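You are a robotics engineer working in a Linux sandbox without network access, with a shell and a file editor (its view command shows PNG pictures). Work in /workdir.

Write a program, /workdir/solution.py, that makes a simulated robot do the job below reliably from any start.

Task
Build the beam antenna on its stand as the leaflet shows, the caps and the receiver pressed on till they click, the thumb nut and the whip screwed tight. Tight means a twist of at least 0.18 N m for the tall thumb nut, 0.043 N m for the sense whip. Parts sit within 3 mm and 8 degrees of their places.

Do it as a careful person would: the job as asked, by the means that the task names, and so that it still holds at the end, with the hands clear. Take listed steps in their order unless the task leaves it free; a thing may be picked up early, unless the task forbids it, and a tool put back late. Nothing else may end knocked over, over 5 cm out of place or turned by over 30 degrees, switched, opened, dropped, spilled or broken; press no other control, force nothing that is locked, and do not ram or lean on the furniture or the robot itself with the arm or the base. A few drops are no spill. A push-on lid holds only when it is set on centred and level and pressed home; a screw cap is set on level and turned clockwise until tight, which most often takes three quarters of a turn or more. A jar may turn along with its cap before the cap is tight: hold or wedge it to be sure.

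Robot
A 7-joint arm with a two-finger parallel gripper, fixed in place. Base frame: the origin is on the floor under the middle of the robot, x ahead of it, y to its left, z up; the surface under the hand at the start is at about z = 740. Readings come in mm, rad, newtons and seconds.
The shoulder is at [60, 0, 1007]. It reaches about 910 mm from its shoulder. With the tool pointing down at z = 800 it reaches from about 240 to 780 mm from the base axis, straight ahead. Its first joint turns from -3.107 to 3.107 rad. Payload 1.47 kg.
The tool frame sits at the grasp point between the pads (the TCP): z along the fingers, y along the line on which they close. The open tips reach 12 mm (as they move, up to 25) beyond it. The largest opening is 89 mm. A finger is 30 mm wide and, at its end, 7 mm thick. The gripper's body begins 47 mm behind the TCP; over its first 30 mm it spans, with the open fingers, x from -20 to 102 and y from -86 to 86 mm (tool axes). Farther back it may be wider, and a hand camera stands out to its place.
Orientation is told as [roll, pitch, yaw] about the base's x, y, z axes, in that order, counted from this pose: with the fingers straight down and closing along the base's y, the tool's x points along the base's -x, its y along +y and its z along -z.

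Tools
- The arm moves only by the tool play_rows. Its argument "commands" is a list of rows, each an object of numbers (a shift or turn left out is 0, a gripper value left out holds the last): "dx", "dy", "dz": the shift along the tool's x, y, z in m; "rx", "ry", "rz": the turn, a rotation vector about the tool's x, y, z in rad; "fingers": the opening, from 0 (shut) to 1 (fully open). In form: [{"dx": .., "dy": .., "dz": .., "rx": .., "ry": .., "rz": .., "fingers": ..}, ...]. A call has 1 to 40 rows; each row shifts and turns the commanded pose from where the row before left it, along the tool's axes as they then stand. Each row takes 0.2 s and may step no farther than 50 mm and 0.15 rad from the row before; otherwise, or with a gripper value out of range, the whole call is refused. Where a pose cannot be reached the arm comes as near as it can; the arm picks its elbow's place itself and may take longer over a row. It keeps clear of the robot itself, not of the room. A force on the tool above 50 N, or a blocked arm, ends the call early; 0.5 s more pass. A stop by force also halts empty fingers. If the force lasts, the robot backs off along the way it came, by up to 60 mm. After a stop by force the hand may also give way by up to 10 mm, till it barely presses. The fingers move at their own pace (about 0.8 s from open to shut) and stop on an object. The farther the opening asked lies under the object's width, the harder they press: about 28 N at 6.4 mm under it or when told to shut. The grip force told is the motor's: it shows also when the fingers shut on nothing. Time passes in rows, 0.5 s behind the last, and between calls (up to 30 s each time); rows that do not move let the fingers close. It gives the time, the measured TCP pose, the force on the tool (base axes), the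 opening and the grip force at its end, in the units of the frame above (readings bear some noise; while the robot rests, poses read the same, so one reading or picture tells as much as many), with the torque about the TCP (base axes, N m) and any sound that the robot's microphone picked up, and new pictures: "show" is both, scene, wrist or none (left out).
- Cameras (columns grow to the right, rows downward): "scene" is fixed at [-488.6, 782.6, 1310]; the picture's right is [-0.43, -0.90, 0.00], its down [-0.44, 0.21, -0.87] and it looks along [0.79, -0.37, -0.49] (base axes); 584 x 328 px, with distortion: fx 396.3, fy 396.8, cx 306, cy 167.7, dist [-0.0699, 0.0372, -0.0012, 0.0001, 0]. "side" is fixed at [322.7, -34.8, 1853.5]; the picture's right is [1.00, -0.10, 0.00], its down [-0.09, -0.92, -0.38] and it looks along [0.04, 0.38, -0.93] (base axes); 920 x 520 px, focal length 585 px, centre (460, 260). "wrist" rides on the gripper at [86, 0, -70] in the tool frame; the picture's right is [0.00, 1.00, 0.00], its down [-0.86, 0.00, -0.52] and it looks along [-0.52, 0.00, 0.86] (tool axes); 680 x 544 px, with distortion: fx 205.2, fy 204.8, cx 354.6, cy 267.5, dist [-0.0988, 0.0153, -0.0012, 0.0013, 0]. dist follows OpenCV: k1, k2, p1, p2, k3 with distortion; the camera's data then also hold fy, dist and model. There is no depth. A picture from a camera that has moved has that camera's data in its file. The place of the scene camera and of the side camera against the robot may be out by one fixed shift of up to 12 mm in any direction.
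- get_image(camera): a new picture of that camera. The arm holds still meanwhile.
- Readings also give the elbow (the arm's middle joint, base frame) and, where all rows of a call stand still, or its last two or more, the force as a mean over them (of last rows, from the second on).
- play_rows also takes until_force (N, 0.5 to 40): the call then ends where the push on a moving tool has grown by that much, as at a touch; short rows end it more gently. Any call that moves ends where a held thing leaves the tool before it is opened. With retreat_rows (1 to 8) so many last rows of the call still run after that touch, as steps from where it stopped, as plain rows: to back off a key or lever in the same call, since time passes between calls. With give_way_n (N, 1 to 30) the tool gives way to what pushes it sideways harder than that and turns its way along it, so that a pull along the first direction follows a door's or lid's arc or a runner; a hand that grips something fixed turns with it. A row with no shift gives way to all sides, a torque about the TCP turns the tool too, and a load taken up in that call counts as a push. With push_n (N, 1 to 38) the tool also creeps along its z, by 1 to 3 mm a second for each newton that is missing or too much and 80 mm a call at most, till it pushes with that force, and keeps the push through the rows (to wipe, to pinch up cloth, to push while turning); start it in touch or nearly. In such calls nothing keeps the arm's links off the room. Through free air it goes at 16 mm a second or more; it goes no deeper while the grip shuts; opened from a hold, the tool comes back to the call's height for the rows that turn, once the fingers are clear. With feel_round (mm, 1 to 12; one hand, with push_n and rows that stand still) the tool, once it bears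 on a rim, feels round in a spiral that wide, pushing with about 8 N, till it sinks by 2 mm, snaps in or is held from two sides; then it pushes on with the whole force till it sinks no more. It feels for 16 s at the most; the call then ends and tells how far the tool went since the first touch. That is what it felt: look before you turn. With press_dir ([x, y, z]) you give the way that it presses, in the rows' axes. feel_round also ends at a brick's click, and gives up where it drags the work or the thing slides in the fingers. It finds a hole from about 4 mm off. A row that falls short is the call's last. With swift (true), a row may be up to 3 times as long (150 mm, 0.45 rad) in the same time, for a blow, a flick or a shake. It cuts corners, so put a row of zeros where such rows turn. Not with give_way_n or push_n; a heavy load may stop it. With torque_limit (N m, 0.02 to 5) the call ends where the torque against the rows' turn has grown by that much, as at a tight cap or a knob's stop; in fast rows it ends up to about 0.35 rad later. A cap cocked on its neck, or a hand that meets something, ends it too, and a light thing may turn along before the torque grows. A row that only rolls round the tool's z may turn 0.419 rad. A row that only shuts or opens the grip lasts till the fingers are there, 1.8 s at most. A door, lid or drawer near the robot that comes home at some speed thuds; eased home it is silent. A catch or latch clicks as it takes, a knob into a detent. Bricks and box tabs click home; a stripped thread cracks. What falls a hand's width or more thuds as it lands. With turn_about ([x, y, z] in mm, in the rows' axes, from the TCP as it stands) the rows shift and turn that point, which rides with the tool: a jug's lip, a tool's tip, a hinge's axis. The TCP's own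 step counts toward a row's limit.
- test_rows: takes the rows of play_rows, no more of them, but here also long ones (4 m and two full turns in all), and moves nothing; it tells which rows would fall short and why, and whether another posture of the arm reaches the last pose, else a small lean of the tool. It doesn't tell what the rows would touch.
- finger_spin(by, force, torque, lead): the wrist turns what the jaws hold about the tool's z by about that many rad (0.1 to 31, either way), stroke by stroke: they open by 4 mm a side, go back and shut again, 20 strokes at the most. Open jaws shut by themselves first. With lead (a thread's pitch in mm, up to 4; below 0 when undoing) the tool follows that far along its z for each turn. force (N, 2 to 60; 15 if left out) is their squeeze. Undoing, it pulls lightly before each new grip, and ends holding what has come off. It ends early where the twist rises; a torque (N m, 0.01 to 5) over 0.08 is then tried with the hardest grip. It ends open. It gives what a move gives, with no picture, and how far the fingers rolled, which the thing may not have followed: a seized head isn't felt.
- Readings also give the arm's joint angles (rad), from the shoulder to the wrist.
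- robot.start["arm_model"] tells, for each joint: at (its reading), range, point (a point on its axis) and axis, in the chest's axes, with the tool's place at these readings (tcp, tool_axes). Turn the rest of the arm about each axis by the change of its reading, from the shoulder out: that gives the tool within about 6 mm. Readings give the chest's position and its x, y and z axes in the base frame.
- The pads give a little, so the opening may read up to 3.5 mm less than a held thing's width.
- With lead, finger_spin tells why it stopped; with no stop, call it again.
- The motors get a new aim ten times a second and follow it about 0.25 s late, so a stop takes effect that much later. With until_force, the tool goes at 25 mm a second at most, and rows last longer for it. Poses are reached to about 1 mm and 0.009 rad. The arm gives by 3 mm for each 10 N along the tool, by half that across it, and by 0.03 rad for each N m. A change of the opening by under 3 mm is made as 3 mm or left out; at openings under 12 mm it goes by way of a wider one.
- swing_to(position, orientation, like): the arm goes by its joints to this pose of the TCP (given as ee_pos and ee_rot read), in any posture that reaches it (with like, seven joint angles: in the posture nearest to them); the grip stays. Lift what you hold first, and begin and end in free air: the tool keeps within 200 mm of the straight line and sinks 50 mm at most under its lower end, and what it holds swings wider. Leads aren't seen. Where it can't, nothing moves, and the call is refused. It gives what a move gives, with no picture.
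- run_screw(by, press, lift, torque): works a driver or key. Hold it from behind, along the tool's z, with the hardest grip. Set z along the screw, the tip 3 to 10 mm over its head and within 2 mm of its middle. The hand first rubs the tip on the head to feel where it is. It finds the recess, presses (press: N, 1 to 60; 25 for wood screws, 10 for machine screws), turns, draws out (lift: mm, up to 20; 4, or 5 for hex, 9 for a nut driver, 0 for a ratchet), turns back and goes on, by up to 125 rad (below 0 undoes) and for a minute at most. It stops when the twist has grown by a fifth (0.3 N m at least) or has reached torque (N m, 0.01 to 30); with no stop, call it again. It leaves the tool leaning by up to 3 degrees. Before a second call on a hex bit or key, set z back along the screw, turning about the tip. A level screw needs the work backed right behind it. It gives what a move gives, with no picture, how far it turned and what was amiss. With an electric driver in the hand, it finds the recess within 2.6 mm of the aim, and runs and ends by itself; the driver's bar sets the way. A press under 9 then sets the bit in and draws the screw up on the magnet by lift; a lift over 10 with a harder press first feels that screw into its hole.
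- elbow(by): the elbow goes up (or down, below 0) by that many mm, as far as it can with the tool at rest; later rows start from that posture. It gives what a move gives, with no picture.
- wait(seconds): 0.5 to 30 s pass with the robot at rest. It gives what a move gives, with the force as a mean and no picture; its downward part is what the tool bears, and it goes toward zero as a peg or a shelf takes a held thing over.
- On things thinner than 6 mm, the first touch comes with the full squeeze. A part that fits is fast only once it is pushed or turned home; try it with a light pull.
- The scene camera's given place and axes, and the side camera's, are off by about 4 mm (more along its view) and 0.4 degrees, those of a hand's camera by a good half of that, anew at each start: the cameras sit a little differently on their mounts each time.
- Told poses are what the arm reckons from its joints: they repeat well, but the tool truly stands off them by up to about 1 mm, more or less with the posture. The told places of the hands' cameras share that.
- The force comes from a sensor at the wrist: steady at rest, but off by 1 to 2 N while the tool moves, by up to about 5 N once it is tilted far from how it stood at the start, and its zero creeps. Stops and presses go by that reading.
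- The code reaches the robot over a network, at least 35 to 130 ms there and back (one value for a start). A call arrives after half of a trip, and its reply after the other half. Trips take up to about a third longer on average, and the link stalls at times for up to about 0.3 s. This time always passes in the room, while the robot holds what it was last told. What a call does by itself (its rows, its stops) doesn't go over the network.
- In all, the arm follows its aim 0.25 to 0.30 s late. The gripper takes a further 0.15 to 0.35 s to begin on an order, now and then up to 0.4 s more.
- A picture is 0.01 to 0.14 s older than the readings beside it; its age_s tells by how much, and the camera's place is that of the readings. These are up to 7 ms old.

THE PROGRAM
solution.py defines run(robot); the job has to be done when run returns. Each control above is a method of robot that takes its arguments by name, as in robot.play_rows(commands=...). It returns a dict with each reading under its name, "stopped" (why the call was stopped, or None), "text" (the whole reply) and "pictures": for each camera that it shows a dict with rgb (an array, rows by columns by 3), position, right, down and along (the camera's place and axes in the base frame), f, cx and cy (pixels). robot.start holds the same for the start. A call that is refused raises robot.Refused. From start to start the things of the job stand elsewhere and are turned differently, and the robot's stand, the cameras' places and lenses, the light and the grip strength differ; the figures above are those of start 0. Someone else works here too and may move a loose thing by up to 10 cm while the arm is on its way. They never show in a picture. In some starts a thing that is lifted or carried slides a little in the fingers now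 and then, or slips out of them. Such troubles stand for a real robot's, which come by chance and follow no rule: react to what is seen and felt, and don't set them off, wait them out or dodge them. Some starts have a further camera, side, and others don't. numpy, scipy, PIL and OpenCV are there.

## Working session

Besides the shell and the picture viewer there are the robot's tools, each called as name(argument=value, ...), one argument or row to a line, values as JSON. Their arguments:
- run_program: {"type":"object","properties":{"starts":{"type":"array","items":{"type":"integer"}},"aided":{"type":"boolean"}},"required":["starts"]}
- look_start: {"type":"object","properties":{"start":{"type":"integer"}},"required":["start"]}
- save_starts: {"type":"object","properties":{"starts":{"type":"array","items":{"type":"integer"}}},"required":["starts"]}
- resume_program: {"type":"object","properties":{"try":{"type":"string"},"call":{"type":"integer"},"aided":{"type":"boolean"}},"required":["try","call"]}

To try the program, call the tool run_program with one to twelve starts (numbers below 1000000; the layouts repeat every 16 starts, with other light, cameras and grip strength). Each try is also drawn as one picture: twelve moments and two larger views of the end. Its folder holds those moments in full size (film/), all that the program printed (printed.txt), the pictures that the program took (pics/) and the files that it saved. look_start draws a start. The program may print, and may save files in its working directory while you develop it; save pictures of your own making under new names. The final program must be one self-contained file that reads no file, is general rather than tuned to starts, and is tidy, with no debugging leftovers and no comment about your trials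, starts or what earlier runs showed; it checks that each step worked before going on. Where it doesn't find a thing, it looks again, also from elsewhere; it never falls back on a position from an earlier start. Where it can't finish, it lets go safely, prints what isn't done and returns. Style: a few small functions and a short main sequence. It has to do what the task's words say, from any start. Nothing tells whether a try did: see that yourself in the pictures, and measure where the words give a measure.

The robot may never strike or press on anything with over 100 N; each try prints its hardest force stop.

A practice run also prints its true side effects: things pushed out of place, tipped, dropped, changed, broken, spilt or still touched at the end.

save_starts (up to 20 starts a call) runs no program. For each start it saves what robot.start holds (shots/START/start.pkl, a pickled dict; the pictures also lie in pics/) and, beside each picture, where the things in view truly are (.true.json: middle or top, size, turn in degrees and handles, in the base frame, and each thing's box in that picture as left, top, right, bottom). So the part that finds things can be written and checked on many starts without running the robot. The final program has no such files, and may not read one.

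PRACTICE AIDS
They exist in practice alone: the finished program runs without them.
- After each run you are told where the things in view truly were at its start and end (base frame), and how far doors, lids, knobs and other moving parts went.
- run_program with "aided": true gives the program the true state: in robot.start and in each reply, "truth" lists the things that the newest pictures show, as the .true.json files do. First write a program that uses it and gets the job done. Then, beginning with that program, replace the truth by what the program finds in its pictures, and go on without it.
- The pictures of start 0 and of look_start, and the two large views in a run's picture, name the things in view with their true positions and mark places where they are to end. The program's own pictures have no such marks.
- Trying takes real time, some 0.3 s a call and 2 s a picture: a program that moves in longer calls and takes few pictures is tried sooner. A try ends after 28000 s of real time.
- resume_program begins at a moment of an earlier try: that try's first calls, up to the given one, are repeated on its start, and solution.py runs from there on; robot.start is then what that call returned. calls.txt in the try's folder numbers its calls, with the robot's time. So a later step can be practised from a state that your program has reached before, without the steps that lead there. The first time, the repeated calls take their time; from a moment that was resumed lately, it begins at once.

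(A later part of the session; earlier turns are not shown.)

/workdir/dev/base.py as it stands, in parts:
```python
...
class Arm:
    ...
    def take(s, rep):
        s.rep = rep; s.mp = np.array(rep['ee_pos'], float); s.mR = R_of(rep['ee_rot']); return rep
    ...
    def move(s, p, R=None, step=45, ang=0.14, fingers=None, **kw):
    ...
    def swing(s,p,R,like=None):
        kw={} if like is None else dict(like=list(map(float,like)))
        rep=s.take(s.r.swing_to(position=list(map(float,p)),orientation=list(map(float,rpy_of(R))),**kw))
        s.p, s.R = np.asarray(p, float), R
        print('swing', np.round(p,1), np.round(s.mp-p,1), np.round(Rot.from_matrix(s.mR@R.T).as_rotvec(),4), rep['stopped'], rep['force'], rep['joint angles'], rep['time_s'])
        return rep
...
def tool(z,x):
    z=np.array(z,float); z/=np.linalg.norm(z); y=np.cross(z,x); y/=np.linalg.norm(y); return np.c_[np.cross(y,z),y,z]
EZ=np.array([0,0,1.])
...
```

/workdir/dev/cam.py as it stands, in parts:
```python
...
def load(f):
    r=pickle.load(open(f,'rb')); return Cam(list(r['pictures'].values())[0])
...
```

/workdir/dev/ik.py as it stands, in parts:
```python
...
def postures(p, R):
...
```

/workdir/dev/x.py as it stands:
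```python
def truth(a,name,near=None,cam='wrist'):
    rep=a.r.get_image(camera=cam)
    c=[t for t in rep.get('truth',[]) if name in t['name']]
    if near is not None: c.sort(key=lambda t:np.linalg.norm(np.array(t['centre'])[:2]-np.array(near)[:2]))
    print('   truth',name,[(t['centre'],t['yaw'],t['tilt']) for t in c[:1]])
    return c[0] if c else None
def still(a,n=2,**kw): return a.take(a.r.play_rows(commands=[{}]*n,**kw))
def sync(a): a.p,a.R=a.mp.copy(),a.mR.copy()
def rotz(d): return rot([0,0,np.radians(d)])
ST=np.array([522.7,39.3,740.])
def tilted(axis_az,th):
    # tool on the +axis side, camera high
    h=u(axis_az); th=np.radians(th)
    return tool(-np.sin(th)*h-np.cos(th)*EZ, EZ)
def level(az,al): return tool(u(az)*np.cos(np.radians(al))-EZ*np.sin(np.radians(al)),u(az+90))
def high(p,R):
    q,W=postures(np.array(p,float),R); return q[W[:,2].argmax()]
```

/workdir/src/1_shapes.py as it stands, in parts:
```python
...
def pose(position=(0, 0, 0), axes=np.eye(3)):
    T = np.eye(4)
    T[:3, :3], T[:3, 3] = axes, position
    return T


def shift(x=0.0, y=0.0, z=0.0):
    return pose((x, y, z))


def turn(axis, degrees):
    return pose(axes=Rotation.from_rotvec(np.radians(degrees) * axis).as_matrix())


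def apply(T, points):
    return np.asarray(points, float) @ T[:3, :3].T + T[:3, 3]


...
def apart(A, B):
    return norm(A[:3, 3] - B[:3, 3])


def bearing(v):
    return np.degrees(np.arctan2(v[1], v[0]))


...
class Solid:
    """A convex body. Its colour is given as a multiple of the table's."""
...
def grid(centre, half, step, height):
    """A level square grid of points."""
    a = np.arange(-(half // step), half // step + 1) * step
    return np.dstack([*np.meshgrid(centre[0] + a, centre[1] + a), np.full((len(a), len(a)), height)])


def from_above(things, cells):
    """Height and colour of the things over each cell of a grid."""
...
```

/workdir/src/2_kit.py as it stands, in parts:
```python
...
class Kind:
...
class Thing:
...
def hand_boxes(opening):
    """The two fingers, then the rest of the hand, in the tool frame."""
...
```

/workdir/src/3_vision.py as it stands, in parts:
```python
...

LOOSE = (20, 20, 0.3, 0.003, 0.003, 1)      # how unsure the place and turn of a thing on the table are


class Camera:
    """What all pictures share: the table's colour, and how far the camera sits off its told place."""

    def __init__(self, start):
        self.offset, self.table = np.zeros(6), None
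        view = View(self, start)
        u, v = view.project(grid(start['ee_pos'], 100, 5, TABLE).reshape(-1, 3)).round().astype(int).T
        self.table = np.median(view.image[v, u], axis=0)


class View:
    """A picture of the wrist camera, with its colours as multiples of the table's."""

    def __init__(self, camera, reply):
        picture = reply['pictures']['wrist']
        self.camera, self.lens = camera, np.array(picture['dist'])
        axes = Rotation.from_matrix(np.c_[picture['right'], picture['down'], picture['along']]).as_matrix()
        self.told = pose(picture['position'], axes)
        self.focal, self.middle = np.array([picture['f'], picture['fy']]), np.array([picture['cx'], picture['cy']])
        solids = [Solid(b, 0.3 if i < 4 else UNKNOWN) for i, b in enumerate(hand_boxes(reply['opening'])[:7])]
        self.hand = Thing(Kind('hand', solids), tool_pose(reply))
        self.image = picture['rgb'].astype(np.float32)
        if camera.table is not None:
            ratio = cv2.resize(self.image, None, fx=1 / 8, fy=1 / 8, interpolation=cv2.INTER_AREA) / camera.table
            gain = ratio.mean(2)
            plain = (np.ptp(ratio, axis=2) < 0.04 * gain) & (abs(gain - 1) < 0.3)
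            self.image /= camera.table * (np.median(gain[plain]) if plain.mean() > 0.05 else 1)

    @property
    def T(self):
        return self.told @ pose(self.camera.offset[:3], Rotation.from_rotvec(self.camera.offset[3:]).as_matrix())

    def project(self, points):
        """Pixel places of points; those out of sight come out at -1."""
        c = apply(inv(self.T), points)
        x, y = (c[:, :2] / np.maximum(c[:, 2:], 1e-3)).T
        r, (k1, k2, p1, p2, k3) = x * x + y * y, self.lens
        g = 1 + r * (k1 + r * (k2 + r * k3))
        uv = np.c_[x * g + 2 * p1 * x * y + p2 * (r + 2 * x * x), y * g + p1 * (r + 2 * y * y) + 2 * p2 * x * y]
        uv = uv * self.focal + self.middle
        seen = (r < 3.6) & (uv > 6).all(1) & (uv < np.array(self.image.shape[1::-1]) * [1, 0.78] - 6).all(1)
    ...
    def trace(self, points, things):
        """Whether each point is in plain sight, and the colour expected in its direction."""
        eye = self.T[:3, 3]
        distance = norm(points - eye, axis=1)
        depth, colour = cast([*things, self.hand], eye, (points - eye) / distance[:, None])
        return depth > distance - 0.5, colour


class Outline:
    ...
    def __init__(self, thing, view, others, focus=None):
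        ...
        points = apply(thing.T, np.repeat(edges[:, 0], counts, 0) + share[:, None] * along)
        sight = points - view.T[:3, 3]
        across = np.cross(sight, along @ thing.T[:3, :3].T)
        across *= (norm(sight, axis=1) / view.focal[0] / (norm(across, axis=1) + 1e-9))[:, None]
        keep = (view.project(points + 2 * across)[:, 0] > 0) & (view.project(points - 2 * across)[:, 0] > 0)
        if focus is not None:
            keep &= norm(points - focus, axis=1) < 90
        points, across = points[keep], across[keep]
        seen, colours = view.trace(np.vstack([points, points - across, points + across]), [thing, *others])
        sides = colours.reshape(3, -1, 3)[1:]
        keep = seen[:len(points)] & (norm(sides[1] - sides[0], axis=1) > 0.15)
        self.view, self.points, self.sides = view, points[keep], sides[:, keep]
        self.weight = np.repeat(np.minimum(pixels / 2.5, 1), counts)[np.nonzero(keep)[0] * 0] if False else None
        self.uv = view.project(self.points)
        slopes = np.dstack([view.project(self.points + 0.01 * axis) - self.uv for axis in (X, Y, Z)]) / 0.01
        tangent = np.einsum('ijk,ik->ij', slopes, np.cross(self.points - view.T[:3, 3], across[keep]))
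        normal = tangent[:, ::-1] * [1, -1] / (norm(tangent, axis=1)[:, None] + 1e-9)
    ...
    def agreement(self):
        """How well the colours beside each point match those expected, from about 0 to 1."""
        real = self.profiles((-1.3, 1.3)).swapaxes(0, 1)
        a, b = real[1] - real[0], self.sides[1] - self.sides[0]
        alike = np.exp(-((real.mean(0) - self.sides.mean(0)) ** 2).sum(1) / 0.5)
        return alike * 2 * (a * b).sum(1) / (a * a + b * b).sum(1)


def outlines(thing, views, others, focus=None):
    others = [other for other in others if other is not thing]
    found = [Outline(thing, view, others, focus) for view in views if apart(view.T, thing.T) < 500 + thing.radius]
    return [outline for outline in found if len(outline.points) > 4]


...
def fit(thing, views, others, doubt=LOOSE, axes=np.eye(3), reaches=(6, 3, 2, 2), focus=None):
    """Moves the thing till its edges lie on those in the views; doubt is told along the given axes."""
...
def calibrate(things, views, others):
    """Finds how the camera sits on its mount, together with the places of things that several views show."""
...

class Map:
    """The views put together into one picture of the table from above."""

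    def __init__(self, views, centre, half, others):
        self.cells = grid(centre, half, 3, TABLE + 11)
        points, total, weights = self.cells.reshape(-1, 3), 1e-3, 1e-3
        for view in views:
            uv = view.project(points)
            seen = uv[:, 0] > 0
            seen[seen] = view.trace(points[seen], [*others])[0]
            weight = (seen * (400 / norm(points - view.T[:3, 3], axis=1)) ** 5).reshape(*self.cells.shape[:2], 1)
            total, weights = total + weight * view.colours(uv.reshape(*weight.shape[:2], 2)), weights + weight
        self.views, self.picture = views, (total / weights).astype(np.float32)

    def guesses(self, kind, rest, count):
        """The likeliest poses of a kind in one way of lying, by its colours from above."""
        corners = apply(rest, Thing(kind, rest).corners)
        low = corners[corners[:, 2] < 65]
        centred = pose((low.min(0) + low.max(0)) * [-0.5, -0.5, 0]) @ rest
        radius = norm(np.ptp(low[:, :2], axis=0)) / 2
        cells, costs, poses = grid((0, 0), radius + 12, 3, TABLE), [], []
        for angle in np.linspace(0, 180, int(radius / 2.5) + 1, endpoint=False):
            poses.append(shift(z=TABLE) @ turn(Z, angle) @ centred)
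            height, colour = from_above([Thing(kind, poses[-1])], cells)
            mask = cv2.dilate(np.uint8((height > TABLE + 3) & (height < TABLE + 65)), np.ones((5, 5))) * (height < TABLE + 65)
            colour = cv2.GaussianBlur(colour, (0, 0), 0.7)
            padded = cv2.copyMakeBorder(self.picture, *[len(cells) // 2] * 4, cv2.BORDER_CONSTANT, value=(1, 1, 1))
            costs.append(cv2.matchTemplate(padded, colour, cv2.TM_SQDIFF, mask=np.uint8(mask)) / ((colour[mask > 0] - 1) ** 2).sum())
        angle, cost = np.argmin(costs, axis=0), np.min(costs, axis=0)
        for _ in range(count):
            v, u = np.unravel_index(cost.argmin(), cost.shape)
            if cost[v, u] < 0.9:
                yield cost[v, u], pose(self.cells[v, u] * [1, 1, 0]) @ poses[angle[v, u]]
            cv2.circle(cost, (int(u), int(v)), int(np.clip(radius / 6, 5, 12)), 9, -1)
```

View /tmp/v.png

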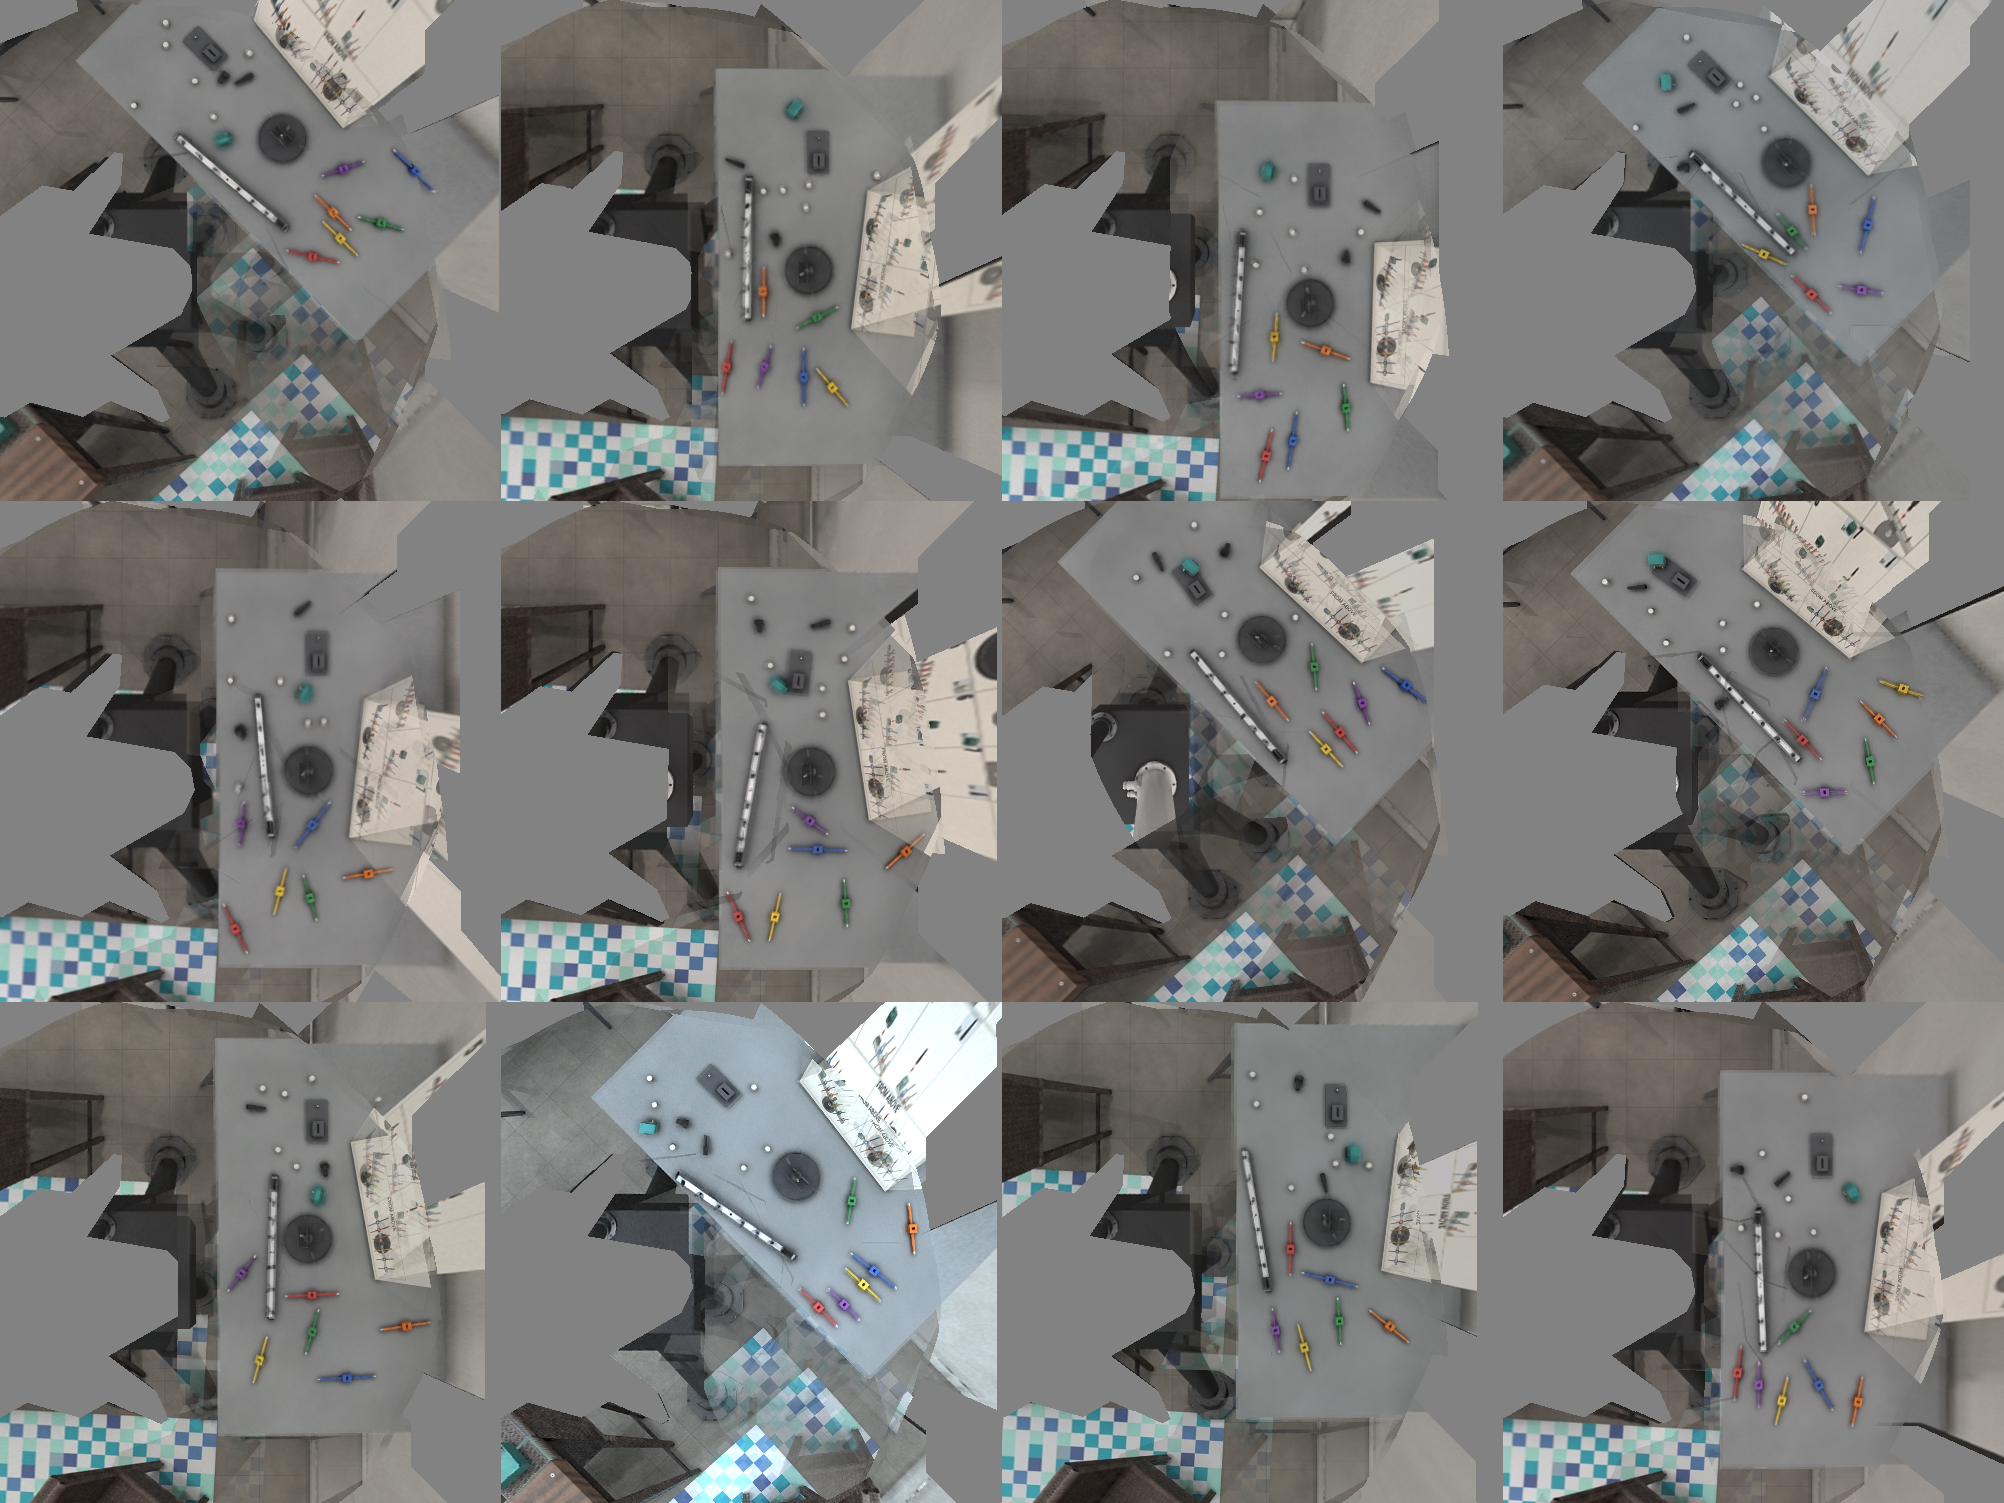

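```bash
cd /workdir; python3 - <<'E'
import pickle,numpy as np
for s in range(16):
    d=pickle.load(open(f'data/survey{s}.pkl','rb')); p=d[0]['ee_pos']; print(s,p,round(np.hypot(p[0],p[1])),round(np.degrees(np.arctan2(p[1],p[0]))),d[0]['ee_rot'])
E
python3 - <<'E'
import re
f='/workdir/src/3_vision.py'; s=open(f).read()
a=s.index('class Camera:'); b=s.index('    @property')
s=s[:a]+'''class Camera:
    """What all pictures share: how far the camera sits off its told place, and the table's colour."""

    def __init__(self):
        self.offset, self.table = np.zeros(6), None

    def balance(self, views):
        """Takes the commonest colour in the middle of the arm's reach for the table's."""
        cells = grid((0, 0), 650, 10, TABLE).reshape(-1, 3)
        cells = cells[(abs(norm(cells[:, :2], axis=1) - 530) < 120) & (abs(bearing(cells.T) - 20) < 40)]
        pixels = [(view, view.project(cells)) for view in views]
        self.table = np.median(np.vstack([view.colours(uv[uv[:, 0] > 0, None])[:, 0] for view, uv in pixels
                                          if uv.max() > 0]), axis=0)
        for view in views:
            view.balance()


class View:
    """A picture of the wrist camera."""

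    def __init__(self, camera, reply):
        picture = reply['pictures']['wrist']
        self.camera, self.lens = camera, np.array(picture['dist'])
        axes = Rotation.from_matrix(np.c_[picture['right'], picture['down'], picture['along']]).as_matrix()
        self.told = pose(picture['position'], axes)
        self.focal, self.middle = np.array([picture['f'], picture['fy']]), np.array([picture['cx'], picture['cy']])
        solids = [Solid(b, 0.3 if i < 4 else UNKNOWN) for i, b in enumerate(hand_boxes(reply['opening'])[:7])]
        self.hand = Thing(Kind('hand', solids), tool_pose(reply))
        self.image = picture['rgb'].astype(np.float32)
        if camera.table is not None:
            self.balance()

    def balance(self):
        """Turns the colours into multiples of the table's, whatever the exposure."""
        self.image /= self.camera.table
        small = cv2.resize(self.image, None, fx=1 / 8, fy=1 / 8, interpolation=cv2.INTER_AREA)
        gain = small.mean(2)
        plain = (np.ptp(small, axis=2) < 0.04 * gain) & (abs(gain - 1) < 0.3)
        self.image /= np.median(gain[plain]) if plain.mean() > 0.05 else 1

'''+s[b:]
s=re.sub(r"        self.weight = .*\n","",s)
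a=s.index('class Map:')
s=s[:a]+'''class Map:
    """The views put together into one picture of the table from above, with the known things left out."""

    def __init__(self, views, centre, half, known):
        self.views, self.known, self.cells = views, list(known), grid(centre, half, 3, TABLE + 11)
        points, size, total, weights = self.cells.reshape(-1, 3), self.cells.shape[:2], 1e-3, 1e-3
        for view in views:
            uv, expected = view.project(points), np.ones(points.shape)
            seen = uv[:, 0] > 0
            seen[seen], expected[seen] = view.trace(points[seen], known)
            colours, expected = view.colours(uv.reshape(*size, 2)), expected.reshape(*size, 3)
            colours[(expected != 1).any(2) & (norm(colours - expected, axis=2) < 0.25)] = 1
            inside = np.clip(cv2.distanceTransform(np.uint8(seen.reshape(size)), cv2.DIST_L2, 3) / 8, 0, 1) ** 4
            weight = (inside * (400 / norm(self.cells - view.T[:3, 3], axis=2)) ** 5)[..., None]
            total, weights = total + weight * colours, weights + weight
        self.picture = (total / weights).astype(np.float32)

    def guesses(self, kind, rest, count):
        """The likeliest places for a kind in one way of lying, each with its poses that look alike from above."""
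        corners = apply(rest, Thing(kind, rest).corners)
        low = corners[corners[:, 2] < 65, :2]
        centred, radius = shift(*-(low.min(0) + low.max(0)) / 2, TABLE) @ rest, norm(np.ptp(low, axis=0)) / 2
        cells, angles = grid((0, 0), radius + 12, 3, TABLE), np.linspace(0, 180, int(radius / 2.5) + 1, endpoint=False)
        padded, costs = cv2.copyMakeBorder(self.picture, *[len(cells) // 2] * 4, cv2.BORDER_REPLICATE), []
        for angle in angles:
            height, colour = from_above([Thing(kind, turn(Z, angle) @ centred)], cells)
            mask = cv2.dilate(np.uint8((height > TABLE + 3) & (height < TABLE + 65)), np.ones((5, 5))) & (height < TABLE + 65)
            colour = cv2.GaussianBlur(colour, (0, 0), 0.7)
            costs.append(cv2.matchTemplate(padded, colour, cv2.TM_SQDIFF, mask=mask) / ((colour[mask > 0] - 1) ** 2).sum())
        angle, cost = angles[np.argmin(costs, axis=0)], np.min(costs, axis=0)
        for _ in range(count):
            v, u = np.unravel_index(cost.argmin(), cost.shape)
            if cost[v, u] < 0.97:
                yield cost[v, u], [shift(*self.cells[v, u, :2]) @ turn(Z, angle[v, u] + 360 * k / kind.turns) @ centred
                                   for k in range(kind.turns)]
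            cv2.circle(cost, (int(u), int(v)), int(np.clip(radius / 6, 5, 12)), 9, -1)

    def find(self, kind, count=1):
        """Up to count things of a kind that the views bear out; they are known from then on."""
        rated, found = [], []
        for rest in kind.rests:
            for cost, poses in self.guesses(kind, rest, count + 2):
                things = [Thing(kind, T) for T in poses]
                scores = [fit(thing, self.views, self.known, reaches=(6, 3, 2)) for thing in things]
                rated.append((max(scores), things[np.argmax(scores)]))
                rated[-1][1].info = (round(float(cost), 2), np.round(scores, 2), [r is rest for r in kind.rests].index(True))
        for score, thing in sorted(rated, key=lambda r: -r[0]):
            thing.score = score
            if score > SEEN and len(found) < count and all(apart(thing.T, other.T) > 15 for other in found):
                found.append(thing)
        self.known += found
        self.rated = rated
        return found


'''
s=s.replace("LOOSE = (20","SEEN = 0.35                                 # the least match that counts as seeing a thing\nLOOSE = (20")
open(f,'w').write(s)
E
cat > dev/env.py <<'E'
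import sys,glob,time,pickle,json,os
os.environ['OMP_NUM_THREADS']='1'; os.environ['OPENBLAS_NUM_THREADS']='1'
for f in sorted(glob.glob('/workdir/src/*.py')): exec(compile(open(f).read(),f,'exec'))
np.set_printoptions(precision=2,suppress=True,linewidth=170); cv2.setNumThreads(1)
if 'tool_pose' not in globals():
    def tool_pose(reply): return pose(reply['ee_pos'],Rotation.from_euler('xyz',reply['ee_rot']).as_matrix()@np.diag([-1.,1,-1]))
def truths(s):
    out={}
    for f in glob.glob(f'/workdir/shots/{s}/pics/*.true.json'):
        for t in json.load(open(f))['things']: out[t['name'],tuple(t['centre'])]=t
    return list(out.values())
def middle(th): return apply(th.T,(th.corners.min(0)+th.corners.max(0))/2)
def tiles(ims,cols,f='/tmp/v.png'):
    h=max(i.shape[0] for i in ims); w=max(i.shape[1] for i in ims)
    ims=[cv2.copyMakeBorder(i,0,h-i.shape[0],0,w-i.shape[1],0) for i in ims]
    while len(ims)%cols: ims.append(np.zeros_like(ims[0]))
    cv2.imwrite(f,np.vstack([np.hstack(ims[i:i+cols]) for i in range(0,len(ims),cols)]))
def over(view,things,others=(),size=400,half=None,text='',at=None,focus=None):
    os_=[o for t in things for o in outlines(t,[view],[*things,*others],focus)]
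    uv=np.vstack([o.uv for o in os_]) if os_ else np.array([[340.,260]])
    c=(uv.min(0)+uv.max(0))/2 if at is None else view.project(np.array([at]))[0]
    half=half or max(np.ptp(uv,axis=0).max()/2+8,20); k=size/2/half
    M=np.array([[k,0,size/2-c[0]*k],[0,k,size/2-c[1]*k]])
    im=cv2.warpAffine((np.clip(view.image[:,:,::-1]*0.55,0,1)**0.8*255).astype(np.uint8),M,(size,size),flags=cv2.INTER_CUBIC)
    for o in os_:
        for u,a in zip(o.uv,o.agreement()): cv2.circle(im,tuple((M@np.r_[u,1]).round().astype(int)),1,(0,255,255) if a>0.4 else (0,0,255),-1)
    cv2.putText(im,text,(4,14),0,0.45,(255,255,0),1)
    return im
E
cat > dev/t_find.py <<'E'
exec(open('/workdir/dev/env.py').read())
for s in map(int,sys.argv[1:]):
    d=pickle.load(open(f'/workdir/data/survey{s}.pkl','rb'))[1:]
    t0=time.time(); cam=Camera(); views=[View(cam,r) for r in d]; cam.balance(views); print('== start',s,cam.table)
    tr=truths(s); known=[]
    for group in ([STAND,BOOM,HOLDER],[LEAFLET],[*ELEMENTS,RECEIVER,CAP,NUT,WHIP]):
        m=Map(views,(400,100),800,known)
        for kind in group:
            t=time.time(); f=m.find(kind,6 if kind is CAP else 1)
            key=kind.name.split()[0]
            errs=[min([norm((middle(th)-x['centre'])[:2]) for x in tr if key in x['name']],default=-1) for th in f]
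            rest=sorted([round(r[0],2) for r in m.rated if all(apart(r[1].T,o.T)>30 for o in f)],reverse=True)[:2]
            print(f'{key:9s} {time.time()-t:4.1f}s n={len(f)} err',np.array(errs),'score',np.array([th.score for th in f]),'next',np.array(rest),f[0].info if f else [(r[0],r[1].info) for r in m.rated])
        known=m.known
    calibrate([k for k in known if k.kind not in (LEAFLET,RECEIVER)],views,known); print('offset',cam.offset*[1,1,1,100,100,100],'total',time.time()-t0)
    pickle.dump([(k.kind.name,k.T) for k in known],open(f'/workdir/data/found{s}.pkl','wb')); pickle.dump(cam.offset,open(f'/workdir/data/offset{s}.pkl','wb'))
E
python3 dev/t_find.py 1
```

```text
0 [435.8, 244.1, 1049.9] 500 29 [0.0, 0.0, 0.0]
1 [438.4, -250.9, 1069.2] 505 -30 [0.0, 0.0, 0.002]
2 [341.8, 142.5, 1005.8] 370 23 [0.0, 0.0, -0.002]
3 [461.0, 40.4, 992.7] 463 5 [0.0, 0.001, -0.002]
4 [432.0, 314.0, 993.1] 534 36 [-0.002, 0.0, -0.002]
5 [371.4, 122.0, 1078.0] 391 18 [0.0, 0.0, 0.0]
6 [146.1, 376.8, 1092.4] 404 69 [0.0, 0.0, 0.0]
7 [393.5, 243.8, 1080.7] 463 32 [0.0, 0.0, 0.0]
8 [391.8, -11.4, 1054.0] 392 -2 [0.0, 0.0, -0.002]
9 [459.1, -59.7, 1032.9] 463 -7 [0.0, 0.0, 0.002]
10 [438.3, 143.2, 1014.2] 461 18 [0.002, 0.0, 0.0]
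11 [466.7, -214.2, 1062.4] 514 -25 [0.0, 0.0, 0.0]
12 [451.5, -102.4, 1000.8] 463 -13 [0.0, 0.0, 0.0]
13 [460.8, -48.7, 1068.0] 463 -6 [0.0, 0.0, 0.0]
14 [450.4, 128.2, 987.4] 468 16 [0.0, 0.0, 0.0]
15 [405.5, 223.3, 1041.3] 463 29 [0.0, 0.0, -0.002]
== start 1 [123.65 126.84 126.91]Traceback (most recent call last):
  File "/workdir/dev/t_find.py", line 7, in <module>
    m=Map(views,(400,100),800,known)
  File "/workdir/src/3_vision.py", line 198, in __init__
    seen[seen], expected[seen] = view.trace(points[seen], known)
                ~~~~~~~~^^^^^^
ValueError: shape mismatch: value array of shape (108995,3) could not be broadcast to indexing result of shape (83000,3)
```

```bash
cd /workdir; python3 - <<'E'
f='/workdir/src/3_vision.py'; s=open(f).read()
s=s.replace("seen[seen], expected[seen] = view.trace","expected[seen], seen[seen] = view.trace")
s=s.replace("return depth > distance - 0.5, colour","return colour, depth > distance - 0.5")
s=s.replace('"""Whether each point is in plain sight, and the colour expected in its direction."""','"""The colour expected in the direction of each point, and whether the point is in plain sight."""')
s=s.replace("seen, colours = view.trace","colours, seen = view.trace")
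open(f,'w').write(s)
E
python3 dev/t_find.py 1
```

```text
== start 1 [123.65 126.84 126.91]
stand      8.9s n=0 err [] score [] next [0.26 0.05] [(np.float64(0.049472808866686764), (0.16, array([0.04, 0.05, 0.04, 0.03, 0.04, 0.03, 0.04, 0.04, 0.05, 0.04, 0.03, 0.04, 0.03, 0.04]), 0)), (np.float64(0.03300408761462432), (0.18, array([0.03, 0.03, 0.03, 0.03, 0.03, 0.03, 0.03, 0.03, 0.03, 0.03, 0.03, 0.03, 0.03, 0.03]), 0)), (np.float64(0.2589596388336966), (0.19, array([0.14, 0.11, 0.14, 0.26, 0.16, 0.13, 0.14, 0.14, 0.11, 0.14, 0.26, 0.16, 0.13, 0.14]), 0))]
boom      11.1s n=0 err [] score [] next [0.02 0.01] [(np.float64(0.005890449983973692), (0.76, array([ 0.01, -0.  ]), 0)), (np.float64(0.022715658984863774), (0.77, array([0.02, 0.02]), 0)), (np.float64(0.008428101687474866), (0.77, array([0.01, 0.  ]), 0))]
holder     4.0s n=0 err [] score [] next [0.13 0.01] [(np.float64(0.12962141000288924), (0.17, array([0.13, 0.13]), 0)), (np.float64(0.01394951994403459), (0.17, array([0.01, 0.01]), 0)), (np.float64(-0.0003138494087900743), (0.18, array([-0.  , -0.01]), 0))]
leaflet   10.6s n=0 err [] score [] next [0.08 0.06] [(np.float64(0.0625936725656396), (0.53, array([0.05, 0.06]), 0)), (np.float64(0.015912121460994636), (0.53, array([0.02, 0.01]), 0)), (np.float64(0.08124264400093388), (0.53, array([0.05, 0.08]), 0))]
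blue       3.9s n=1 err [2.74] score [0.36] next [0.02 0.  ] (0.85, array([0.36]), 0)
red        2.9s n=0 err [] score [] next [0.19 0.03] [(np.float64(0.19215524644049173), (0.69, array([0.19]), 0)), (np.float64(0.032839730915641095), (0.74, array([0.03]), 0)), (np.float64(0.0038107674400128274), (0.74, array([0.]), 0))]
orange     4.4s n=0 err [] score [] next [0.05 0.05] [(np.float64(0.019406024806202453), (0.86, array([0.02]), 0)), (np.float64(0.051948406953632856), (0.88, array([0.05]), 0)), (np.float64(0.052041270074378886), (0.89, array([0.05]), 0))]
yellow     3.8s n=0 err [] score [] next [0.12 0.01] [(np.float64(0.11782261108042139), (0.87, array([0.12]), 0)), (np.float64(0.012623788012577665), (0.88, array([0.01]), 0)), (np.float64(0.01371099774506455), (0.9, array([0.01]), 0))]
green      3.5s n=0 err [] score [] next [0.05 0.03] [(np.float64(0.045072602120413946), (0.56, array([0.05]), 0)), (np.float64(0.03401590414304832), (0.59, array([0.03]), 0)), (np.float64(0.00595719086006417), (0.59, array([0.01]), 0))]
purple     3.4s n=0 err [] score [] next [0.08 0.02] [(np.float64(0.07950891162436699), (0.75, array([0.08]), 0)), (np.float64(0.018421639799172263), (0.76, array([0.02]), 0)), (np.float64(0.0006384770249820303), (0.79, array([0.]), 0))]
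receiver   4.8s n=0 err [] score [] next [0.18 0.12] [(0.0, (0.55, array([0., 0., 0., 0.]), 0)), (np.float64(0.047500400934087264), (0.62, array([0.05, 0.01, 0.04, 0.04]), 0)), (np.float64(0.11589767896675915), (0.73, array([0.12, 0.02, 0.06, 0.02]), 0)), (0.0, (0.6, array([0., 0., 0., 0.]), 1)), (np.float64(0.17958615592547333), (0.66, array([ 0.11,  0.01, -0.08,  0.18]), 1)), (np.float64(0.04025381449041829), (0.72, array([0.04, 0.02, 0.02, 0.03]), 1)), (0.0, (0.68, array([0., 0., 0., 0.]), 2)), (np.float64(0.06025669762881474), (0.68, array([0.04, 0.01, 0.04, 0.06]), 2)), (0.0, (0.69, array([0., 0., 0., 0.]), 2)), (np.float64(0.08133613975995643), (0.63, array([0.05, 0.05, 0.01, 0.08]), 3)), (0.0, (0.67, array([0., 0., 0., 0.]), 3)), (np.float64(0.05415722571515032), (0.67, array([ 0.05,  0.02, -0.05,  0.04]), 3))]
cap        1.3s n=5 err [4.49 3.34 3.3  2.11 2.23] score [0.75 0.71 0.69 0.68 0.55] next [0.15 0.11] (0.47, array([0.75, 0.75]), 0)
thumb      2.4s n=0 err [] score [] next [0.3 0.1] [(np.float64(-0.008710018234255936), (0.26, array([-0.01, -0.01]), 0)), (0.0, (0.29, array([0., 0.]), 0)), (np.float64(0.0911106380968287), (0.3, array([0.09, 0.09]), 0)), (0.0, (0.19, array([ 0.  , -0.01]), 1)), (np.float64(0.2973216770984592), (0.27, array([0.3 , 0.19]), 1)), (np.float64(0.044250222525697096), (0.29, array([0.04, 0.04]), 1)), (np.float64(0.00028006737999869543), (0.26, array([0., 0.]), 2)), (np.float64(-0.04004872781364815), (0.29, array([-0.04, -0.04]), 2)), (np.float64(0.10319735015564518), (0.3, array([0.1, 0.1]), 2))]
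whip       1.7s n=0 err [] score [] next [0.2  0.18] [(np.float64(0.016108977013721413), (0.35, array([0.02, 0.02]), 0)), (np.float64(0.02231170391522656), (0.39, array([0.02, 0.02]), 0)), (np.float64(0.040772818953425084), (0.4, array([0.04, 0.04]), 0)), (np.float64(0.025817616087608162), (0.26, array([ 0.03, -0.01]), 1)), (np.float64(0.17850623922560088), (0.27, array([0.16, 0.18]), 1)), (np.float64(0.20484114746109258), (0.3, array([0.14, 0.2 ]), 1))]
offset [ 0.65 -6.41 -2.72 -0.18  0.1  -0.09] total 69.52484250068665
```

```bash
cd /workdir; cat > /tmp/s.py <<'E'
exec(open('/workdir/dev/env.py').read())
d=pickle.load(open('data/survey1.pkl','rb'))[1:]
cam=Camera(); views=[View(cam,r) for r in d]; cam.balance(views)
cam.offset=np.array([0.87,-4.35,2.46,-0.0044,0.0014,0.0024])
ims=[]
def wire(v,at,half,size=660):
    c=np.array(at,float); k=size/2/half; M=np.array([[k,0,size/2-c[0]*k],[0,k,size/2-c[1]*k]])
    im=cv2.warpAffine((np.clip(v.image[:,:,::-1]*0.7,0,1)**0.55*255).astype(np.uint8),M,(size,size),flags=cv2.INTER_CUBIC)
    for s in v.hand.solids[:4]:
        for a,b in s.edges:
            P=apply(v.hand.T,a+np.linspace(0,1,14)[:,None]*(b-a))
            for u in v.project(P):
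                if u[0]>0: cv2.circle(im,tuple((M@np.r_[u,1]).round().astype(int)),1,(0,255,255),-1)
    return im
for v in views[2:3]: ims+=[wire(v,(240,350),65),wire(v,(465,350),65)]
for f in ('runs/024_start1/w.pkl','runs/018_start1/rec_held.pkl'):
    r=pickle.load(open(f,'rb')); print(r.keys(), r['text'][:300])
    p=r['pictures']['wrist']; ax=np.c_[p['right'],p['down'],p['along']]; Rt=ax@np.array([[0,-.8559,-.5172],[1,0,0],[0,-.5172,.8559]]).T
    r['ee_pos']=np.array(p['position'])-Rt@[85,0,-70.8]; r['ee_rot']=Rotation.from_matrix(Rt@np.diag([-1.,1,-1])).as_euler('xyz'); r['opening']=10.5 if 'w.pkl' in f else 44
    ims.append(wire(View(cam,r),(352,320),90))
tiles(ims,2)
v=views[2]; print(inv(v.hand.T)@v.told, d[2]['opening'])
E
python3 /tmp/s.py
```

```text
dict_keys(['stopped', 'text', 'taken', 'truth', 'pictures']) taken
dict_keys(['stopped', 'text', 'taken', 'truth', 'pictures']) taken
[[ -0.    -0.86  -0.52  85.86]
 [  1.    -0.    -0.     1.15]
 [  0.    -0.52   0.86 -71.02]
 [  0.     0.     0.     1.  ]] 88.7
```

View /tmp/v.png

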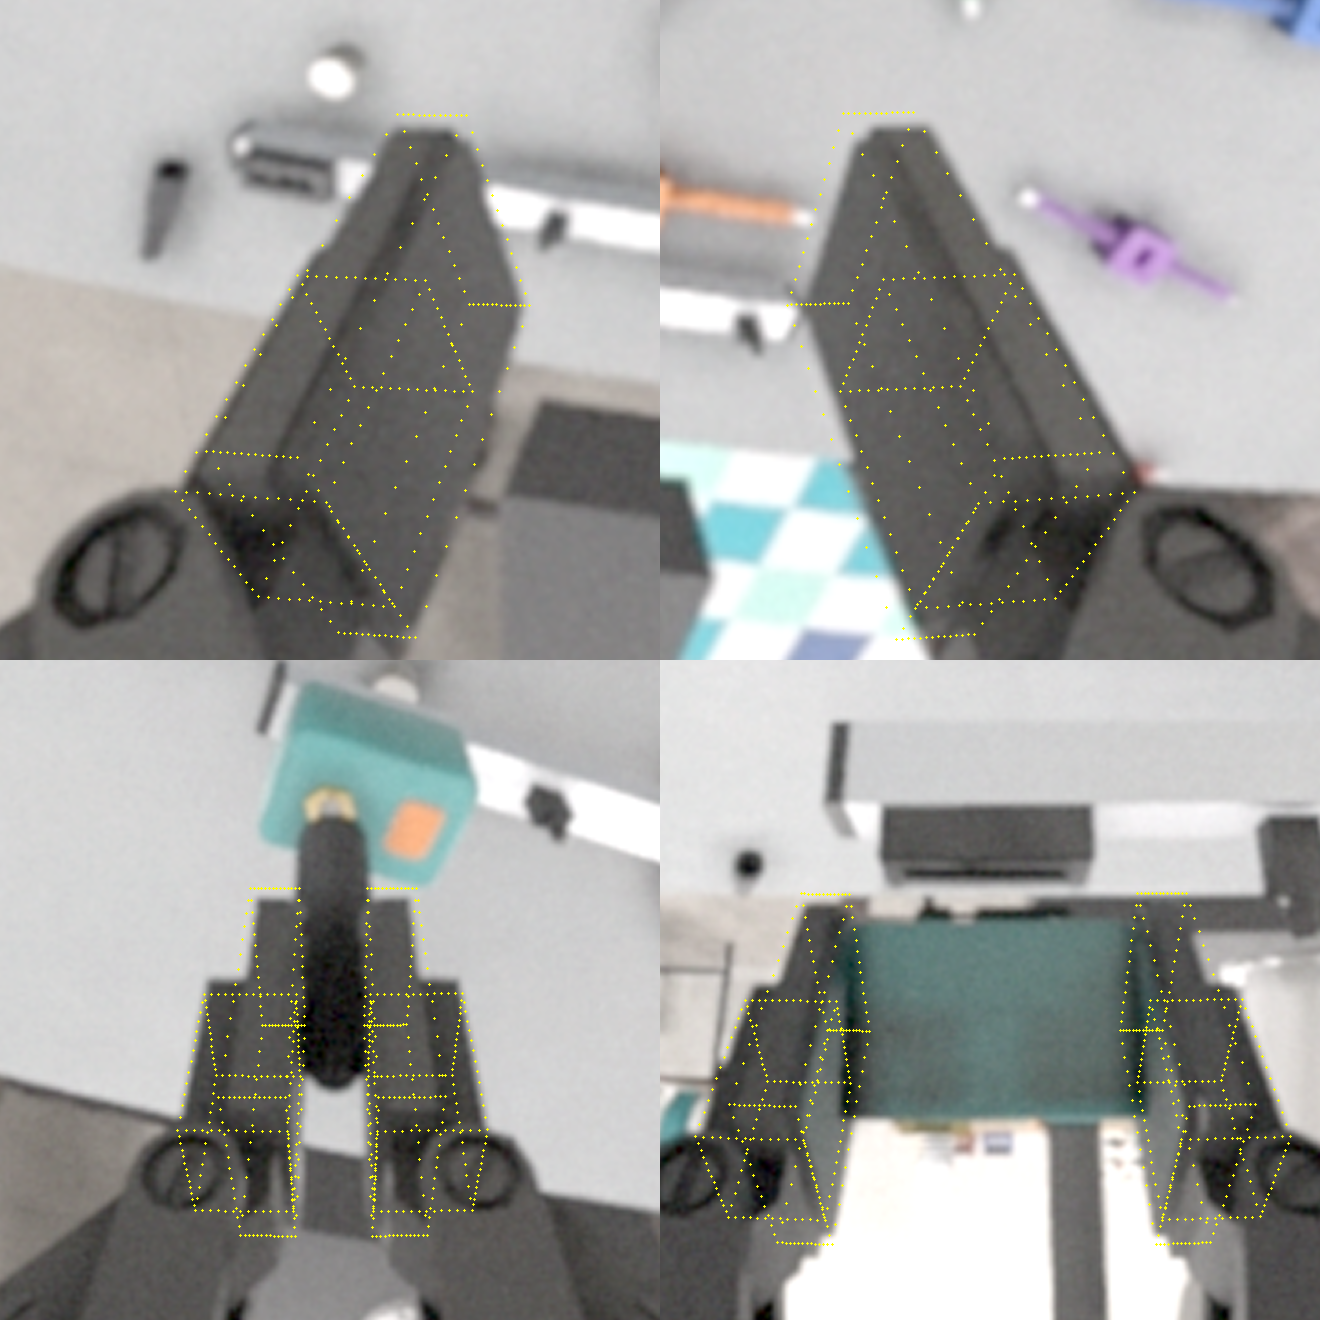

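```bash
cd /workdir; cat > /tmp/s.py <<'E'
exec(open('/workdir/dev/env.py').read())
np.set_printoptions(precision=3)
for s in (1,2,3):
  d=pickle.load(open(f'data/survey{s}.pkl','rb'))
  cam=Camera()
  for r in d:
    v=View(cam,r); M=inv(v.hand.T)@v.told; print(s,r['ee_pos'],r['ee_rot'],M[:3,3],M[:3,0],M[:3,2],r['pictures']['wrist']['age_s'])
print(d[1]['pictures']['wrist']['right'],d[1]['pictures']['wrist']['position']); print(d[1]['text'])
E
python3 /tmp/s.py; head -5 runs/008_start1/calls.txt
```

```text
1 [438.4, -250.9, 1069.2] [0.0, 0.0, 0.002] [ 85.301  -0.429 -71.   ] [-0.002  1.    -0.001] [-0.515 -0.     0.857] 0.116
1 [304.3, -424.4, 1010.0] [0.0, 0.199, 2.093] [ 86.589  -0.106 -71.289] [-0.001  1.    -0.001] [-0.518  0.001  0.856] 0.103
1 [503.6, -208.4, 1010.0] [0.002, 0.202, 2.707] [ 85.94    0.206 -71.103] [-0.001  1.     0.   ] [-0.518 -0.001  0.855] 0.103
1 [542.4, 85.0, 1009.9] [0.005, 0.199, -2.967] [ 85.864   1.149 -71.022] [-0.003  1.     0.002] [-0.518 -0.003  0.855] 0.098
1 [407.6, 346.1, 1010.2] [0.0, 0.201, -2.358] [ 85.232   0.441 -71.217] [-0.001  1.     0.002] [-0.518 -0.002  0.855] 0.103
1 [144.7, 482.7, 1010.0] [0.005, 0.197, -1.747] [ 84.814   0.411 -70.971] [-0.     1.     0.008] [-0.515 -0.007  0.857] 0.084
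2 [341.8, 142.5, 1005.8] [0.0, 0.0, -0.002] [ 86.199  -0.472 -71.5  ] [0.    1.    0.001] [-0.517 -0.001  0.856] 0.04
2 [144.8, 483.1, 1009.6] [0.002, 0.203, -1.742] [ 85.635  -0.41  -71.198] [-0.001  1.    -0.001] [-0.518  0.     0.855] 0.039
2 [405.5, 347.5, 1010.1] [-0.002, 0.199, -2.356] [ 85.237  -0.199 -71.052] [-0.     1.    -0.002] [-0.518  0.001  0.855] 0.043
2 [541.8, 85.4, 1009.8] [0.002, 0.201, -2.971] [ 85.725  -0.02  -71.423] [ 0.001  1.    -0.001] [-0.517  0.002  0.856] 0.041
2 [503.1, -206.6, 1010.2] [0.002, 0.202, 2.705] [ 85.631   0.012 -71.371] [-0.002  1.    -0.   ] [-0.517 -0.001  0.856] 0.028
2 [303.0, -424.1, 1010.1] [-0.005, 0.199, 2.094] [ 85.763  -0.034 -71.151] [-0.001  1.    -0.003] [-0.516  0.002  0.856] 0.033
3 [461.0, 40.4, 992.7] [0.0, 0.001, -0.002] [ 85.672   0.229 -71.314] [ 0.002  1.    -0.   ] [-0.517  0.001  0.856] 0.103
3 [304.6, -424.3, 1009.4] [-0.002, 0.202, 2.096] [ 85.42   -0.392 -71.312] [ 0.001  1.    -0.001] [-0.517  0.001  0.856] 0.111
3 [504.1, -208.3, 1010.2] [0.003, 0.199, 2.703] [ 85.786  -0.492 -71.147] [ 0.001  1.    -0.002] [-0.518  0.002  0.855] 0.098
3 [541.4, 84.7, 1010.3] [0.002, 0.199, -2.965] [ 85.799  -0.158 -71.143] [0.    1.    0.001] [-0.518 -0.001  0.856] 0.092
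3 [407.5, 344.9, 1010.3] [-0.004, 0.201, -2.358] [ 86.359  -0.412 -71.089] [ 0.001  1.    -0.   ] [-0.519  0.001  0.855] 0.103
3 [146.1, 482.4, 1009.7] [-0.002, 0.197, -1.747] [ 86.179   0.097 -71.414] [ 0.001  1.    -0.   ] [-0.517  0.001  0.856] 0.11
[-0.865 -0.503 -0.001] [ 339.6 -484.2 1096.4]
time_s: 3.8
ee_pos: [304.6, -424.3, 1009.4]
ee_rot: [-0.002, 0.202, 2.096]
force: [0.0, 0.5, 0.2]
torque: [-0.07, 0.0, -0.01]
opening: 88.8
finger_force: 0.0
joint angles: [-0.998, -0.106, -0.049, 2.094, -0.003, 0.953, 0.0]
elbow: [69.0, -18.9, 1304.1]
chest position: [-0.2, -0.1, 1007.0]
chest axes: [[1.0, -0.0001, 0.0], [0.0001, 1.0, 0.0], [0.0, 0.0, 1.0]]
1 3.7 s swing_to
2 3.9 s get_image
3 6.3 s swing_to
4 6.5 s get_image
5 8.2 s swing_to
```

```bash
cd /workdir; cat > dev/e18.py <<'E'
def run(robot):
    a=Arm(robot); out=[robot.start]
    for az,d in ((0,(0,0,0)),(0,(0.7,0,0)),(0,(1.4,0.7,0)),(0,(2.1,1.4,-.7)),(0,(2.1,2.1,-1.4)),(0,(10,10,0)),(0,(0,0,0)),(90,(0,0,0)),(90,(1,1,0)),(-90,(0,0,0)),(-90,(1,1,0)),(150,(0,0,0))):
        R=tool(-EZ,u(az)); p=ST+[0,0,130]+d
        if d==(0,0,0) :
            q,W=postures(p,R); a.swing(p,R,q[W[:,2].argmax()]); out.append(a.rep)
        else: a.move(p,R); out.append(a.rep)
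        out.append(a.take(robot.play_rows(commands=[{}],show='wrist')))
    pickle.dump(out,open('poses.pkl','wb'))
E
cat dev/base.py dev/kin.py dev/ik.py dev/x.py dev/e18.py > solution.py
```

```text
(no output)
```

run_program(
  starts=[1],
)

```text
start 1: the program ran to its end; ended at 33 s after 24 calls; force stops 0; side effects: none; picture: runs/026_start1/film.png
truly, at the start (base frame, mm): antenna boom middle [343.0, 107.0, 759.0], turned -91.0 degrees; blue antenna element middle [508.0, -281.0, 747.0], turned -180.0 degrees; red antenna element middle [277.0, -250.0, 747.0], turned 170.0 degrees; orange antenna element middle [388.0, -24.0, 747.0], turned -1.0 degrees; yellow antenna element middle [593.0, -312.0, 747.0], turned -140.0 degrees; green antenna element middle [549.0, -103.0, 747.0], turned -63.0 degrees; purple antenna element middle [390.0, -250.0, 747.0], turned -18.0 degrees; tall thumb nut middle [423.0, 131.0, 751.0], turned -83.0 degrees; push cap middle [516.0, 228.0, 747.0], turned 87.0 degrees; push cap middle [285.0, 91.0, 747.0], turned -78.0 degrees; push cap middle [390.0, 280.0, 747.0], turned -149.0 degrees; push cap middle [525.0, 296.0, 747.0], turned 83.0 degrees; push cap middle [448.0, 282.0, 747.0], turned -142.0 degrees; push cap middle [726.0, 323.0, 747.0], turned -9.0 degrees; signal receiver middle [483.0, 519.0, 756.0], turned 52.0 degrees; sense whip middle [303.0, 363.0, 747.0], turned 159.0 degrees
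truly, at the end (base frame, mm): antenna boom middle [343.0, 107.0, 759.0], turned -91.0 degrees; blue antenna element middle [508.0, -281.0, 747.0], turned -180.0 degrees; red antenna element middle [277.0, -250.0, 747.0], turned 170.0 degrees; orange antenna element middle [388.0, -24.0, 747.0], turned -1.0 degrees; yellow antenna element middle [593.0, -312.0, 747.0], turned -140.0 degrees; green antenna element middle [549.0, -103.0, 747.0], turned -63.0 degrees; purple antenna element middle [390.0, -250.0, 747.0], turned -18.0 degrees; tall thumb nut middle [423.0, 131.0, 751.0], turned -83.0 degrees; push cap middle [516.0, 228.0, 747.0], turned 87.0 degrees; push cap middle [285.0, 91.0, 747.0], turned -78.0 degrees; push cap middle [390.0, 280.0, 747.0], turned -149.0 degrees; push cap middle [525.0, 296.0, 747.0], turned 83.0 degrees; push cap middle [448.0, 282.0, 747.0], turned -142.0 degrees; push cap middle [726.0, 323.0, 747.0], turned -9.0 degrees; signal receiver middle [483.0, 519.0, 756.0], turned 52.0 degrees; sense whip middle [303.0, 363.0, 747.0], turned 159.0 degrees
swing [522.7  39.3 870. ] [ 0.1  0.2 -0.3] [-0.002   0.002  -0.0016] None [0.0, -0.2, 0.3] [-0.019, 0.113, 0.106, 2.204, -0.017, 0.827, 0.099] 3.6
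swing [522.7  39.3 870. ] [-0.3 -0.1  0. ] [ 0.     -0.002   0.0016] None [0.1, -0.8, 0.1] [0.072, 0.108, 0.014, 2.21, -0.002, 0.824, 0.086] 14.2
swing [522.7  39.3 870. ] [-0.2  0.  -0.1] [-0.     -0.002  -0.0002] None [0.1, -0.2, 0.0] [-0.016, 0.108, 0.103, 2.21, -0.014, 0.822, -1.475] 17.7
swing [522.7  39.3 870. ] [-0.3 -0.2  0.4] [-0.002  -0.      0.0012] None [0.0, -0.3, 0.1] [0.002, 0.586, 0.127, 1.515, 3.06, -1.045, -1.422] 24.9
swing [522.7  39.3 870. ] [-0.4 -0.2  0.4] [ 0.0017 -0.001   0.0016] None [-0.2, -0.1, 0.0] [0.124, 0.108, -0.042, 2.21, 0.007, 0.824, -2.541] 31.9
```

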